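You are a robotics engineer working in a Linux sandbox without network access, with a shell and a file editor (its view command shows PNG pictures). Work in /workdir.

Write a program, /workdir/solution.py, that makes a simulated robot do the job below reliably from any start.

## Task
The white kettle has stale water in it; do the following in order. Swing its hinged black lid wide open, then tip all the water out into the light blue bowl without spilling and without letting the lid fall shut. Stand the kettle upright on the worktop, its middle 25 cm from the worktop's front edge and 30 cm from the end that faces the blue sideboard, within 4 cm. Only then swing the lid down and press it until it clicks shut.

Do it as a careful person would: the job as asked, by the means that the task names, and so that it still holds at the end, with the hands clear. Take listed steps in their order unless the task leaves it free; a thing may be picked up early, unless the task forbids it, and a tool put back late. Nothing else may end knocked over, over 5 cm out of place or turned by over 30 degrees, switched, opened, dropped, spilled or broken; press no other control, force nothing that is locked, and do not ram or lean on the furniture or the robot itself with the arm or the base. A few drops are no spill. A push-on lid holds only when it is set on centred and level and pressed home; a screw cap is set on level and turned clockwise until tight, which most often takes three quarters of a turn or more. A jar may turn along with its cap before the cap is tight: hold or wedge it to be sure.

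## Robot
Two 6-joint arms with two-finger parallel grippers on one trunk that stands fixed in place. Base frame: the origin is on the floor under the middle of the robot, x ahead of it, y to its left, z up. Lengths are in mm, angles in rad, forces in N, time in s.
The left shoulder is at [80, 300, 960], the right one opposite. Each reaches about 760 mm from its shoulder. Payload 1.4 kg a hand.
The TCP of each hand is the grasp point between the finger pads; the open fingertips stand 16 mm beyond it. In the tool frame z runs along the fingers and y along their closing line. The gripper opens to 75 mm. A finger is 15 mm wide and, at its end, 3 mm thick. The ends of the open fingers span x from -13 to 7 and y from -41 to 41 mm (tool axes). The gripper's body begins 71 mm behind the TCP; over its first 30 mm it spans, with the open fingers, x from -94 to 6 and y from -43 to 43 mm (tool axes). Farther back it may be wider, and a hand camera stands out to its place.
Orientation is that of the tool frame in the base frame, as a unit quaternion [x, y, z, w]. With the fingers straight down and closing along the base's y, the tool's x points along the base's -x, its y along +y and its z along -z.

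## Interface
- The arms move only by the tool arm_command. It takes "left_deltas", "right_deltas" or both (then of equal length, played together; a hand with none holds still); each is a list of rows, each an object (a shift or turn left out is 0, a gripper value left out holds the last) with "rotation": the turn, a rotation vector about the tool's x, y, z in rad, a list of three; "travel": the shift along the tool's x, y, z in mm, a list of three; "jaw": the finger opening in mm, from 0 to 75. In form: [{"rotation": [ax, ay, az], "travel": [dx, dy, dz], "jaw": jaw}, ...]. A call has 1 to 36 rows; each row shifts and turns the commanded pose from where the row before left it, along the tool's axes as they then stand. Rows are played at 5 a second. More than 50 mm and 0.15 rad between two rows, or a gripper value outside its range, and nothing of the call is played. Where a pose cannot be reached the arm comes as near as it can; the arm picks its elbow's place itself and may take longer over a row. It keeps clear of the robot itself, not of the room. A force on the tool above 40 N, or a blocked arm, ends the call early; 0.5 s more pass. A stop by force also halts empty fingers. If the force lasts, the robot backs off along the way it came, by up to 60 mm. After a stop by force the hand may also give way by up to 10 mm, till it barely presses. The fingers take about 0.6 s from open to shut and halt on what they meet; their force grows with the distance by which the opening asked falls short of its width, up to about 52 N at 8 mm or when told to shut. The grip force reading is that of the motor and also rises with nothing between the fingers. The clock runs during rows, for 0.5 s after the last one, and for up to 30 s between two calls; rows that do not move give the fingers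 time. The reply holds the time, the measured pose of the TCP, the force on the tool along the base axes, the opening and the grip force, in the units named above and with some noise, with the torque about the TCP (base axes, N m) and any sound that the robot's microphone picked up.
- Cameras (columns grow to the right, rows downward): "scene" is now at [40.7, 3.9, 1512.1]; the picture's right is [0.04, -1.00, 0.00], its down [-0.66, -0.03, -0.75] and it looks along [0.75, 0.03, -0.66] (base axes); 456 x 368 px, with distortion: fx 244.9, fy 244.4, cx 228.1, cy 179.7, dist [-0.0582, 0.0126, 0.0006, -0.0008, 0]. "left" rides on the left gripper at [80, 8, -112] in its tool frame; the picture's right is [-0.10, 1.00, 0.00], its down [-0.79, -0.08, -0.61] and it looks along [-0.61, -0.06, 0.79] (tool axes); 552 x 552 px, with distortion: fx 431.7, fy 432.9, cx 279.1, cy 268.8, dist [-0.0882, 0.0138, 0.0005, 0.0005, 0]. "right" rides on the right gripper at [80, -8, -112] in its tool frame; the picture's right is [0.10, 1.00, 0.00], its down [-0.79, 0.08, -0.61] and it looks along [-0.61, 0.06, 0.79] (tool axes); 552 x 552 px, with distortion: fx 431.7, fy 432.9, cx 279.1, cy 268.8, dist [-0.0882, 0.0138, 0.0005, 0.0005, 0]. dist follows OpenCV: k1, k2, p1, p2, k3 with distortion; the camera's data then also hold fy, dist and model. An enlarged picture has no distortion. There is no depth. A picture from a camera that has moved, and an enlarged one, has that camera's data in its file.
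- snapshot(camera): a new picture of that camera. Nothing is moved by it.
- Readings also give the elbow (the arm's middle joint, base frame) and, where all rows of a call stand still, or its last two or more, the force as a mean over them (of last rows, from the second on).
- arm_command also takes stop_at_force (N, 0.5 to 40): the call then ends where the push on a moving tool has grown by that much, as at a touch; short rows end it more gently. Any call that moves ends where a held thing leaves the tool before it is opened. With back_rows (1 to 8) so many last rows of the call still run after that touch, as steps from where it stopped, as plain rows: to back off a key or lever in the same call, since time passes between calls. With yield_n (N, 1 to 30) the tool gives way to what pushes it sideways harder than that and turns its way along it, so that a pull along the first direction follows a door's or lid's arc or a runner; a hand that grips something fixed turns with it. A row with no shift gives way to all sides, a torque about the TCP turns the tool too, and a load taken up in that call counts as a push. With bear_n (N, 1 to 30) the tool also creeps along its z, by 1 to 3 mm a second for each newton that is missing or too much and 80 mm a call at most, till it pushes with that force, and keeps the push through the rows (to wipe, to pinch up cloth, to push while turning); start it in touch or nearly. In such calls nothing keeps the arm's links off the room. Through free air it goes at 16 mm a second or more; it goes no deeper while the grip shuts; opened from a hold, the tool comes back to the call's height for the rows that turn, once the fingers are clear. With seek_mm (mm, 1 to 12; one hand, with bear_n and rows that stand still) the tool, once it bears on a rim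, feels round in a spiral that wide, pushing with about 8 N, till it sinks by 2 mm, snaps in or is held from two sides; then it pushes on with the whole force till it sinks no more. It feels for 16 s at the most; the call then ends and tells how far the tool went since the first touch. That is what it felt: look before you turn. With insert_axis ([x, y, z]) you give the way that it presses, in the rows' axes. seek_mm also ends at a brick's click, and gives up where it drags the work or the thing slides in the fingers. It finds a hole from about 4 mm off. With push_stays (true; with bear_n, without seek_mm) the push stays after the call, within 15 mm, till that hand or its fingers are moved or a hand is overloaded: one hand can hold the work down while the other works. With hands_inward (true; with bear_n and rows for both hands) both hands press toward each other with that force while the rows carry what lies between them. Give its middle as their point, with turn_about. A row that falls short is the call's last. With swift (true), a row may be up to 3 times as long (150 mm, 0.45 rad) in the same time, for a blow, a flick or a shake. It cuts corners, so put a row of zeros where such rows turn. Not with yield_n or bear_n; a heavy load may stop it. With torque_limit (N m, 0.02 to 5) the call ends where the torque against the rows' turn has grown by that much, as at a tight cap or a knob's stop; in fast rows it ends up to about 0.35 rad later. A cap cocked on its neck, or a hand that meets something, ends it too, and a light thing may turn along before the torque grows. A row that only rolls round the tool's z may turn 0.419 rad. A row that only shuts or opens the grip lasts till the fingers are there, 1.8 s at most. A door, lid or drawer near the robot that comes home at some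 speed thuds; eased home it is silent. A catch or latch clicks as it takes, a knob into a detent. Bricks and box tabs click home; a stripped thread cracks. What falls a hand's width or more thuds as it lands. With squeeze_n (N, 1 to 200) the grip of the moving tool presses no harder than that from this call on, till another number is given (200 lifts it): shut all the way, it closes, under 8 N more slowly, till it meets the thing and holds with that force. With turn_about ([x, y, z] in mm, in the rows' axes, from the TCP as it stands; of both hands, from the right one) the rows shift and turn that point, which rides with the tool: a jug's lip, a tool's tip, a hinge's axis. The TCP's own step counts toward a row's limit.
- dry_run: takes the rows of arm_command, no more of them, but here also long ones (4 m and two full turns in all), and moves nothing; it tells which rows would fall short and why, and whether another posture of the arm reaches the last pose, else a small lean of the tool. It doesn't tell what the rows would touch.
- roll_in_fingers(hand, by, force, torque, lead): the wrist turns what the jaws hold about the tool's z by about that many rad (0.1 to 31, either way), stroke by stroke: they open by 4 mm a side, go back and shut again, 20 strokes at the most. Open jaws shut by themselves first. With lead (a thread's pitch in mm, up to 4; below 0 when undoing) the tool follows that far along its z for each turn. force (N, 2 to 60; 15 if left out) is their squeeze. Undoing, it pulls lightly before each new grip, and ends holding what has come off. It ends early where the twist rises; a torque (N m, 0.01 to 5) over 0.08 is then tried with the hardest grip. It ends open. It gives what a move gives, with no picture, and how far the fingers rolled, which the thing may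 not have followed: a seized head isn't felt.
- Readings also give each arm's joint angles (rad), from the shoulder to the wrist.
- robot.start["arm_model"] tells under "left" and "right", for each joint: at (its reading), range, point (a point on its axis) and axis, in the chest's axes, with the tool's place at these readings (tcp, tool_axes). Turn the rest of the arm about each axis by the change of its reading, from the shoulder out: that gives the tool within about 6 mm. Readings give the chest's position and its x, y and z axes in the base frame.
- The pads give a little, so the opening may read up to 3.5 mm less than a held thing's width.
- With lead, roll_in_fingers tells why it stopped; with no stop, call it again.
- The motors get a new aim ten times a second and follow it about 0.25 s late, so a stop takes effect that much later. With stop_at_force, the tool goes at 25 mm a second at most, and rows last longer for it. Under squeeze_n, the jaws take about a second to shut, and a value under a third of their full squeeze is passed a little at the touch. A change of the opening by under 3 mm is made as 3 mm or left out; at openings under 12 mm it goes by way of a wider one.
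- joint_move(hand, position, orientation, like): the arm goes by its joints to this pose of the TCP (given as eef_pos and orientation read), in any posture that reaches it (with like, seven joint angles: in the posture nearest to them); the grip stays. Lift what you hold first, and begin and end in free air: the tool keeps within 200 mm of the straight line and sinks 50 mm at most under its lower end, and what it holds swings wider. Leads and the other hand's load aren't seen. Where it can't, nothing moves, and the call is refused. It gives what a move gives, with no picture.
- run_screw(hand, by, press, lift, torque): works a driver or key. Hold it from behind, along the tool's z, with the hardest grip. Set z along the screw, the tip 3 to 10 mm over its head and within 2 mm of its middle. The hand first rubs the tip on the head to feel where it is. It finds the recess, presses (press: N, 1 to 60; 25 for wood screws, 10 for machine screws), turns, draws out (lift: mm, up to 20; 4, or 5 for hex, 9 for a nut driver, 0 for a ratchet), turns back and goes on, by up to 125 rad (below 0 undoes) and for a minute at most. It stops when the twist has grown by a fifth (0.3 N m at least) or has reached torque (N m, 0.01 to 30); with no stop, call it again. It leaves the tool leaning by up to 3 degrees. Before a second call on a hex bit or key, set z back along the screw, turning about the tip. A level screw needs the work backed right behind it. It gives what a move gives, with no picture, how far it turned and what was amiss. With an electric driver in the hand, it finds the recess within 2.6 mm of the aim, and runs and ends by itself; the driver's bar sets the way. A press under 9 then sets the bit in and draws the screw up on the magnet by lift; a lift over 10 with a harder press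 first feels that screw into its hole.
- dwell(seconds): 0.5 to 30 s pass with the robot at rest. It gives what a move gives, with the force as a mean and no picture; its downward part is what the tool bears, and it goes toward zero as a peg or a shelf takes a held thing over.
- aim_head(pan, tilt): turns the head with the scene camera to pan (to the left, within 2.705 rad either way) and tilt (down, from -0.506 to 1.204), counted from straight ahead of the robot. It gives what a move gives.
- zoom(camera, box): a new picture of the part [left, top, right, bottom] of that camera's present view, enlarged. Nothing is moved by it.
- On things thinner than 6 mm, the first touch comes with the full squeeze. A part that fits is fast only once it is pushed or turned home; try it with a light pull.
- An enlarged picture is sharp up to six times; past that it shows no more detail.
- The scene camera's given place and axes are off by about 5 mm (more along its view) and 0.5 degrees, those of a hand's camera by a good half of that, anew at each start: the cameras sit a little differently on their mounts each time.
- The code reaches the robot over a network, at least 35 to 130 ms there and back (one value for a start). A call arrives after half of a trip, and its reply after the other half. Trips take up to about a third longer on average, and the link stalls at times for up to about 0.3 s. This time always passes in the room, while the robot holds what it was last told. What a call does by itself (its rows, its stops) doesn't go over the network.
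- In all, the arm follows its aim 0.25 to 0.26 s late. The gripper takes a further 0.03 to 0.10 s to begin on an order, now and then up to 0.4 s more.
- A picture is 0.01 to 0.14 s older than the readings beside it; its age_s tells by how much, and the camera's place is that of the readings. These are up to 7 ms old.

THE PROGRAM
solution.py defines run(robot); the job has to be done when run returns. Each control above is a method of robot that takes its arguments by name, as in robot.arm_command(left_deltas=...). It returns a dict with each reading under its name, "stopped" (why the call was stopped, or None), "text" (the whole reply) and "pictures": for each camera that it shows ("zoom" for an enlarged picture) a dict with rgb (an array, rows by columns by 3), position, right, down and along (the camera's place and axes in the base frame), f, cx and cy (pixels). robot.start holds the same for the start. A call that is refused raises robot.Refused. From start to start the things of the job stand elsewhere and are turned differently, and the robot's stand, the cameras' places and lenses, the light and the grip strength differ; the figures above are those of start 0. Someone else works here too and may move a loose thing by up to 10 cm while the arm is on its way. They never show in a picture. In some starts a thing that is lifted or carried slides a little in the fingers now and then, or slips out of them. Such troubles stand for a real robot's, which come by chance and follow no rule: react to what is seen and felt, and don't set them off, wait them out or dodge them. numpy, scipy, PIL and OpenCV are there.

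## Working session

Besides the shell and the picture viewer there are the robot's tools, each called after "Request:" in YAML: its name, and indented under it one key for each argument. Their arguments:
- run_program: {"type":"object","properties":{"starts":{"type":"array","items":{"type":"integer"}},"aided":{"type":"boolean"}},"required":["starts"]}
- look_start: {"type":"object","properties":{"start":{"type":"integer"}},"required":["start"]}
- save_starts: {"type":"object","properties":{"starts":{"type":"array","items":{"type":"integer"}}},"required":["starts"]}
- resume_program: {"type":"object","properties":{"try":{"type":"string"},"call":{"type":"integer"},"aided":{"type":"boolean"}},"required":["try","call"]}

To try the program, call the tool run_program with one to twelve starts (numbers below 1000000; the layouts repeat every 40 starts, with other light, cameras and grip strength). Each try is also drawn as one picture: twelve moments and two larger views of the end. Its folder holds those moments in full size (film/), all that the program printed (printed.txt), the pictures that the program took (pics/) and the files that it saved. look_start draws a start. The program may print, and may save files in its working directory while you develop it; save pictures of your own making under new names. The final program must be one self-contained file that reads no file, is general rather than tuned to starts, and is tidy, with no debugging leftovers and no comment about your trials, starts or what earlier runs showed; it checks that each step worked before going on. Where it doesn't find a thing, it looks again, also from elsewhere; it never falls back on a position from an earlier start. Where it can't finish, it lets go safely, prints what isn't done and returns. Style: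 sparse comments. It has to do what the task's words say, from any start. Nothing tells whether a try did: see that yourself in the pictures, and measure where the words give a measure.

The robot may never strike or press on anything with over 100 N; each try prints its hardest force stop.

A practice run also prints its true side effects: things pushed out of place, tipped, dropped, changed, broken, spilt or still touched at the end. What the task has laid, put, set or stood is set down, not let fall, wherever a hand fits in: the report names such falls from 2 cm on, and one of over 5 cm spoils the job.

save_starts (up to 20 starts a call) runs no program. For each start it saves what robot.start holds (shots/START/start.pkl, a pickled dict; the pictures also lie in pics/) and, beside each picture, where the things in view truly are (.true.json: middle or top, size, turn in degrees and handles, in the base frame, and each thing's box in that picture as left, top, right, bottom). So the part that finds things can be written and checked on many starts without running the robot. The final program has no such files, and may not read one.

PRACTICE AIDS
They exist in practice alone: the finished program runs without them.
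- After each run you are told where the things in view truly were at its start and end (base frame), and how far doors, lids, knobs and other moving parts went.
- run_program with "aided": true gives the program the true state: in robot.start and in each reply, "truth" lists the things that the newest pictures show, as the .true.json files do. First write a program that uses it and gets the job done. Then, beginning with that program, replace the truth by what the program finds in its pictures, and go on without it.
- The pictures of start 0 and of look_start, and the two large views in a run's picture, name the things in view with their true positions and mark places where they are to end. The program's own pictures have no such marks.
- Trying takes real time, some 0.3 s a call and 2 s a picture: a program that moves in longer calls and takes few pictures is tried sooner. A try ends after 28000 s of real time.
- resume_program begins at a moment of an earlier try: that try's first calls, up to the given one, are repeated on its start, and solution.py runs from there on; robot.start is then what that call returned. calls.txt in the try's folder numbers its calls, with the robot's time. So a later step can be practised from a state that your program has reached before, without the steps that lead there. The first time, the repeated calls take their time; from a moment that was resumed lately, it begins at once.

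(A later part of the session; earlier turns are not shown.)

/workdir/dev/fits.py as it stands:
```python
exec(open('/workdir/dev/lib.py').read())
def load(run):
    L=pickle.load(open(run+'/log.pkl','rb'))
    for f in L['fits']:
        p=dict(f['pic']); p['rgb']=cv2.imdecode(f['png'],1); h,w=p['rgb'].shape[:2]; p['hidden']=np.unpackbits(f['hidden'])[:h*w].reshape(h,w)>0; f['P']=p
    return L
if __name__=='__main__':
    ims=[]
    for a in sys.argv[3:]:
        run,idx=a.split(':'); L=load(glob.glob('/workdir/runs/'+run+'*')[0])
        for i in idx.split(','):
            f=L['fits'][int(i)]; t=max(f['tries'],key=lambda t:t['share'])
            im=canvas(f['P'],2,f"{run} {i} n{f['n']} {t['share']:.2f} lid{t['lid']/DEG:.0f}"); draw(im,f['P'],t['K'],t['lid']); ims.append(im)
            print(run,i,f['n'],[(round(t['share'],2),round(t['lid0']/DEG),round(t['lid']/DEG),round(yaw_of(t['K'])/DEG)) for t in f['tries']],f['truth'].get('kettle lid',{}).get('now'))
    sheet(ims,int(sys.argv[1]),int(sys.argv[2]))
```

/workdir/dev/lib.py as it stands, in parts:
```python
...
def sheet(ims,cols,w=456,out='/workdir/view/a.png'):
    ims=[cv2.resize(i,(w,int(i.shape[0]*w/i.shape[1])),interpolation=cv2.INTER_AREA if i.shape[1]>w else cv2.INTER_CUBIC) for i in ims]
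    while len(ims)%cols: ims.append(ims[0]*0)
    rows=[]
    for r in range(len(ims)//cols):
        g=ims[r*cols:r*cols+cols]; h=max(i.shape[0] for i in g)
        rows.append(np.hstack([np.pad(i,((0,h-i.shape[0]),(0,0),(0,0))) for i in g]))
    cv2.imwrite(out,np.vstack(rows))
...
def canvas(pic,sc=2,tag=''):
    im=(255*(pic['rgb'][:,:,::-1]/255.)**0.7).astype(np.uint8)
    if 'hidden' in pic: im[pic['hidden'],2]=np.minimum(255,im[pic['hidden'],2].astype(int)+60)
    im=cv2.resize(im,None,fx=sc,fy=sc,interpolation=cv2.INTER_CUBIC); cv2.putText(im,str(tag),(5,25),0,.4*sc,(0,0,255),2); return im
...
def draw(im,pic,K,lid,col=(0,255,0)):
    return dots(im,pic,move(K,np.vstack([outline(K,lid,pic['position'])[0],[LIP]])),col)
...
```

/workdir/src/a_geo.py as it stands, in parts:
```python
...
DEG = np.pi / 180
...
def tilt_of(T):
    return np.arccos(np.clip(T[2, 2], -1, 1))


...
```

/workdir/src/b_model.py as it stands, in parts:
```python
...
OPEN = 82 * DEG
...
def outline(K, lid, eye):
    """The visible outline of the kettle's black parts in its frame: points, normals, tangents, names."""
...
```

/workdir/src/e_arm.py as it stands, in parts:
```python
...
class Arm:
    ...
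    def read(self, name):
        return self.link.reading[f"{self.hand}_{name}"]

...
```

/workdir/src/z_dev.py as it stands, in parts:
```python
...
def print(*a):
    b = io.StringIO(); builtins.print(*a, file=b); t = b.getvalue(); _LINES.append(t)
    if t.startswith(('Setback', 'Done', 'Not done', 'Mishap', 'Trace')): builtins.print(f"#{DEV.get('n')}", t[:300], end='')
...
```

```bash
cd /workdir; python3 - <<'E'
exec(open('/workdir/dev/fits.py').read().split("if __name__")[0])
for r in ('033_start1030','033_start1008'):
    L=load('/workdir/runs/'+r)
    for i,f in enumerate(L['fits']):
        t=max(f['tries'],key=lambda t:t['share']); K=t['K']; g=-K[2,:3]
        if (r[-2:]=='30' and (14<=i<=22 or 31<=i<=35)) or (r[-2:]=='08' and 8<=i<=10):
            print(r,i,f['n'],f"tilt {tilt_of(K)/DEG:.0f} lean {np.degrees(np.arctan2(g[1],-g[0])):.0f}",[(round(float(t['share']),2),round(float(t['lid_share']),2),round(t['lid']/DEG)) for t in f['tries']][:7])
E
grep -E '^   #(1[2-9][0-9]) ' runs/033_start1030/dev.txt | awk 'NR%4==0' | cut -c1-110
```

```text
033_start1030 14 104 tilt 19 lean 1 [(0.69, 0.6, 82)]
033_start1030 15 115 tilt 33 lean 0 [(0.69, 0.57, 82)]
033_start1030 16 125 tilt 48 lean -4 [(0.66, 0.63, 82)]
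033_start1030 17 137 tilt 59 lean -18 [(0.65, 0.66, 82)]
033_start1030 18 152 tilt 69 lean -24 [(0.67, 0.63, 82)]
033_start1030 19 167 tilt 77 lean -21 [(0.48, 0.38, 82), (0.65, 0.58, 82), (0.31, 0.31, 82), (0.6, 0.56, 82), (0.32, 0.32, 82), (0.37, 0.35, 82), (0.22, 0.25, 82)]
033_start1030 20 183 tilt 89 lean -19 [(0.31, 0.1, 82), (0.76, 0.8, 0)]
033_start1030 21 193 tilt 71 lean -24 [(0.79, 0.78, 0)]
033_start1030 22 207 tilt 45 lean -4 [(0.67, 0.59, 0)]
033_start1030 31 294 tilt 2 lean -39 [(0.7, 0.68, 0), (0.7, 0.68, 0), (0.69, 0.67, 0)]
033_start1030 32 306 tilt 0 lean 166 [(0.82, 0.65, 0), (0.48, 0.42, 0), (0.58, 0.5, 0), (0.56, 0.01, 82), (0.57, 0.49, 0), (0.55, 0.0, 82)]
033_start1030 33 308 tilt 1 lean -29 [(0.81, 0.75, 0), (0.83, 0.76, 0), (0.8, 0.73, 0)]
033_start1030 34 310 tilt 1 lean -40 [(0.7, 0.69, 0), (0.75, 0.67, 0), (0.74, 0.71, 0)]
033_start1030 35 322 tilt 0 lean 152 [(0.6, 0.13, 0), (0.59, 0.1, 82), (0.45, 0.27, 0), (0.6, 0.13, 0), (0.36, 0.06, 0), (0.59, 0.12, 82)]
033_start1008 8 47 tilt 3 lean -179 [(0.73, 0.74, 0), (0.71, 0.73, 0), (0.7, 0.72, 0)]
033_start1008 9 60 tilt 0 lean 138 [(0.69, 0.28, 0), (0.62, 0.08, 82), (0.61, 0.08, 82), (0.43, 0.2, 0), (0.7, 0.29, 0), (0.62, 0.08, 82)]
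033_start1008 10 62 tilt 1 lean -19 [(0.34, 0.16, 0), (0.03, 0.03, 0), (0.31, 0.14, 0)]
   #123 t165 r 0r p[ 557 -439 1174] e[0 0 6][ 0 -1  0] ld1.13 lag93 F[ 1  0 -6] w19.9 g49
   #129 t169 r 0r p[ 558 -435 1168] e[ 4 -1 -4][0 0 0] ld1.12 lag114 F[ 7 -2 -6] w19.9 g50
   #133 t173 r 0r p[ 547 -426 1177] e[ 1  0 -1][0 0 0] ld1.13 lag122 F[ 7 -1 -7] w19.9 g50
   #139 t177 r 0r p[ 540 -419 1182] e[ 0  0 -1][0 0 0] ld1.13 lag125 F[ 6 -1 -7] w19.9 g50
   #143 t181 r 0r p[ 539 -414 1189] e[0 0 2][0 0 0] ld1.13 lag127 F[ 5  0 -8] w19.9 g50
   #147 t184 r 0r p[ 538 -408 1193] e[-1  0  3][ 0 -1  0] ld1.13 lag125 F[ 4  0 -8] w19.9 g49
   #151 t188 r 0r p[ 537 -401 1196] e[-2  0  5][ 0 -1  0] ld1.11 lag121 F[ 2 -1 -9] w19.9 g50
   #157 t192 r 0r p[ 539 -395 1199] e[-2  1  4][ 0 -1  0] ld1.10 lag116 F[ 0  0 -7] w19.9 g50
   #161 t195 r 0r p[ 542 -389 1198] e[-1  0  1][0 0 0] ld1.09 lag117 F[ 1  1 -7] w19.9 g50
   #165 t198 r 0r p[ 544 -384 1200] e[-1 -1  0][0 0 0] ld1.09 lag117 F[ 4  0 -6] w19.9 g50
   #171 t208 r 0r p[ 546 -378 1203] e[ 1 -1 -2][0 0 0] ld1.11 lag115 F[ 0  0 -7] w19.9 g50
   #175 t212 r 0r p[ 544 -370 1211] e[-2  0  1][ 0 -1  0] ld1.08 lag111 F[-1  0 -9] w19.8 g50
   #179 t215 r 0r p[ 550 -362 1204] e[ 2  0 -9][0 1 0] ld1.04 lag126 F[  1   0 -13] w19.8 g50
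   #184 t220 r 0r p[ 550 -359 1211] e[ 0  4 -4][-1  1  0] ld1.04 lag126 F[ -4   2 -12] w19.8 g50
   #188 t223 r 0r p[ 556 -383 1213] e[-2  2  5][-1 -1  0] ld1.10 lag115 F[ -6   2 -10] w19.8 g50
   #192 t226 r 0r p[ 563 -405 1201] e[0 1 1][0 0 0] ld1.05 lag116 F[ -4   0 -12] w19.8 g50
   #197 t230 r 0r p[ 581 -420 1192] e[ 1  0 -3][0 0 0] ld1.05 lag122 F[ -4   2 -12] w19.8 g50
```

```bash
cd /workdir; python3 dev/fits.py 3 600 033_start1030:17,18,19,20,35 033_start1008:9 >/dev/null
```

```text
(no output)
```

View /workdir/view/a.png

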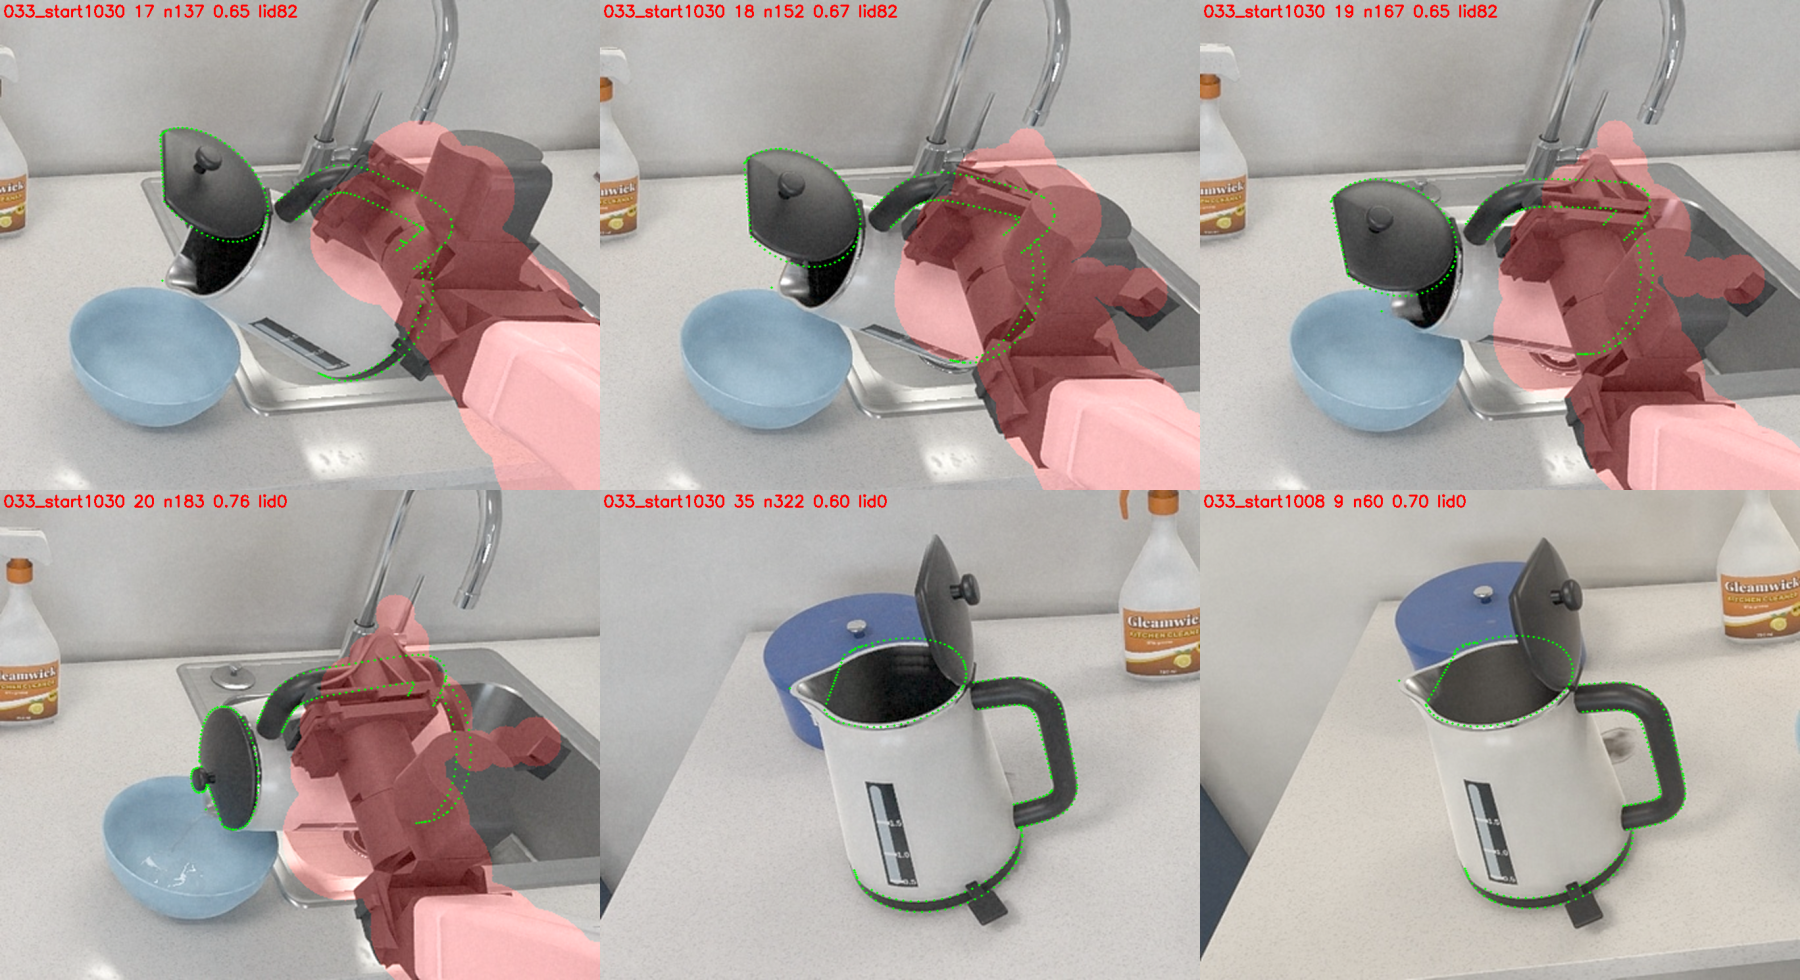

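```bash
cd /workdir; cat > /tmp/q8.py <<'E'
exec(open('/workdir/dev/fits.py').read().split("if __name__")[0])
ims=[]
for r,i in (('033_start1030',35),('033_start1008',9)):
    f=load('/workdir/runs/'+r)['fits'][i]; P=f['P']; t=f['tries'][-1]; K=t['K']
    for lid in (OPEN,):
        pts,_,_,names=outline(K,lid,P['position']); print({n:int((names==n).sum()) for n in set(names)})
        im=canvas(P,4,r); draw(im,P,K,lid); ims.append(im[0:800,600:1400])
sheet(ims,2,800)
E
python3 /tmp/q8.py
```

```text
{np.str_('handle'): 91, np.str_('knob'): 20, np.str_('seam'): 24, np.str_('lid'): 73, np.str_('ring'): 44}
{np.str_('handle'): 95, np.str_('knob'): 12, np.str_('seam'): 23, np.str_('lid'): 73, np.str_('ring'): 40}
```

View /workdir/view/a.png

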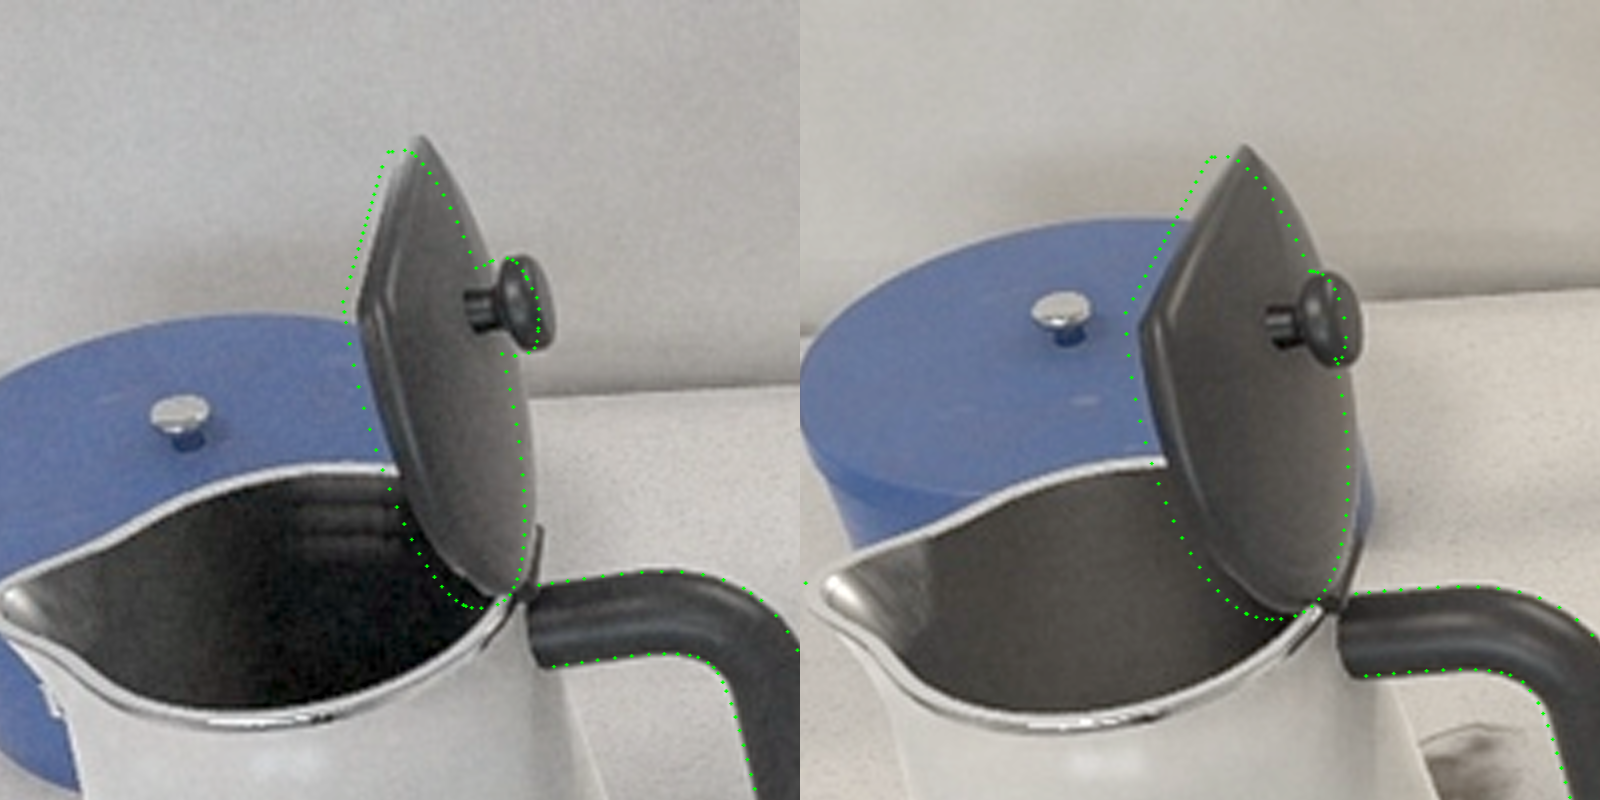

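```bash
cd /workdir; wc -l src/*; cat mk.sh
```

```text
  190 src/a_geo.py
  119 src/b_model.py
  237 src/c_vis.py
  215 src/d_plan.py
  150 src/e_arm.py
  346 src/f_job.py
   82 src/z_dev.py
 1339 total
#!/bin/sh
# mk.sh dev | final
cd /workdir
if [ "$1" = final ]; then cat src/[a-y]_*.py > solution.py; else cat src/[a-z]_*.py > solution.py; fi
python3 -c "import ast;ast.parse(open('solution.py').read())" && wc -l solution.py
```

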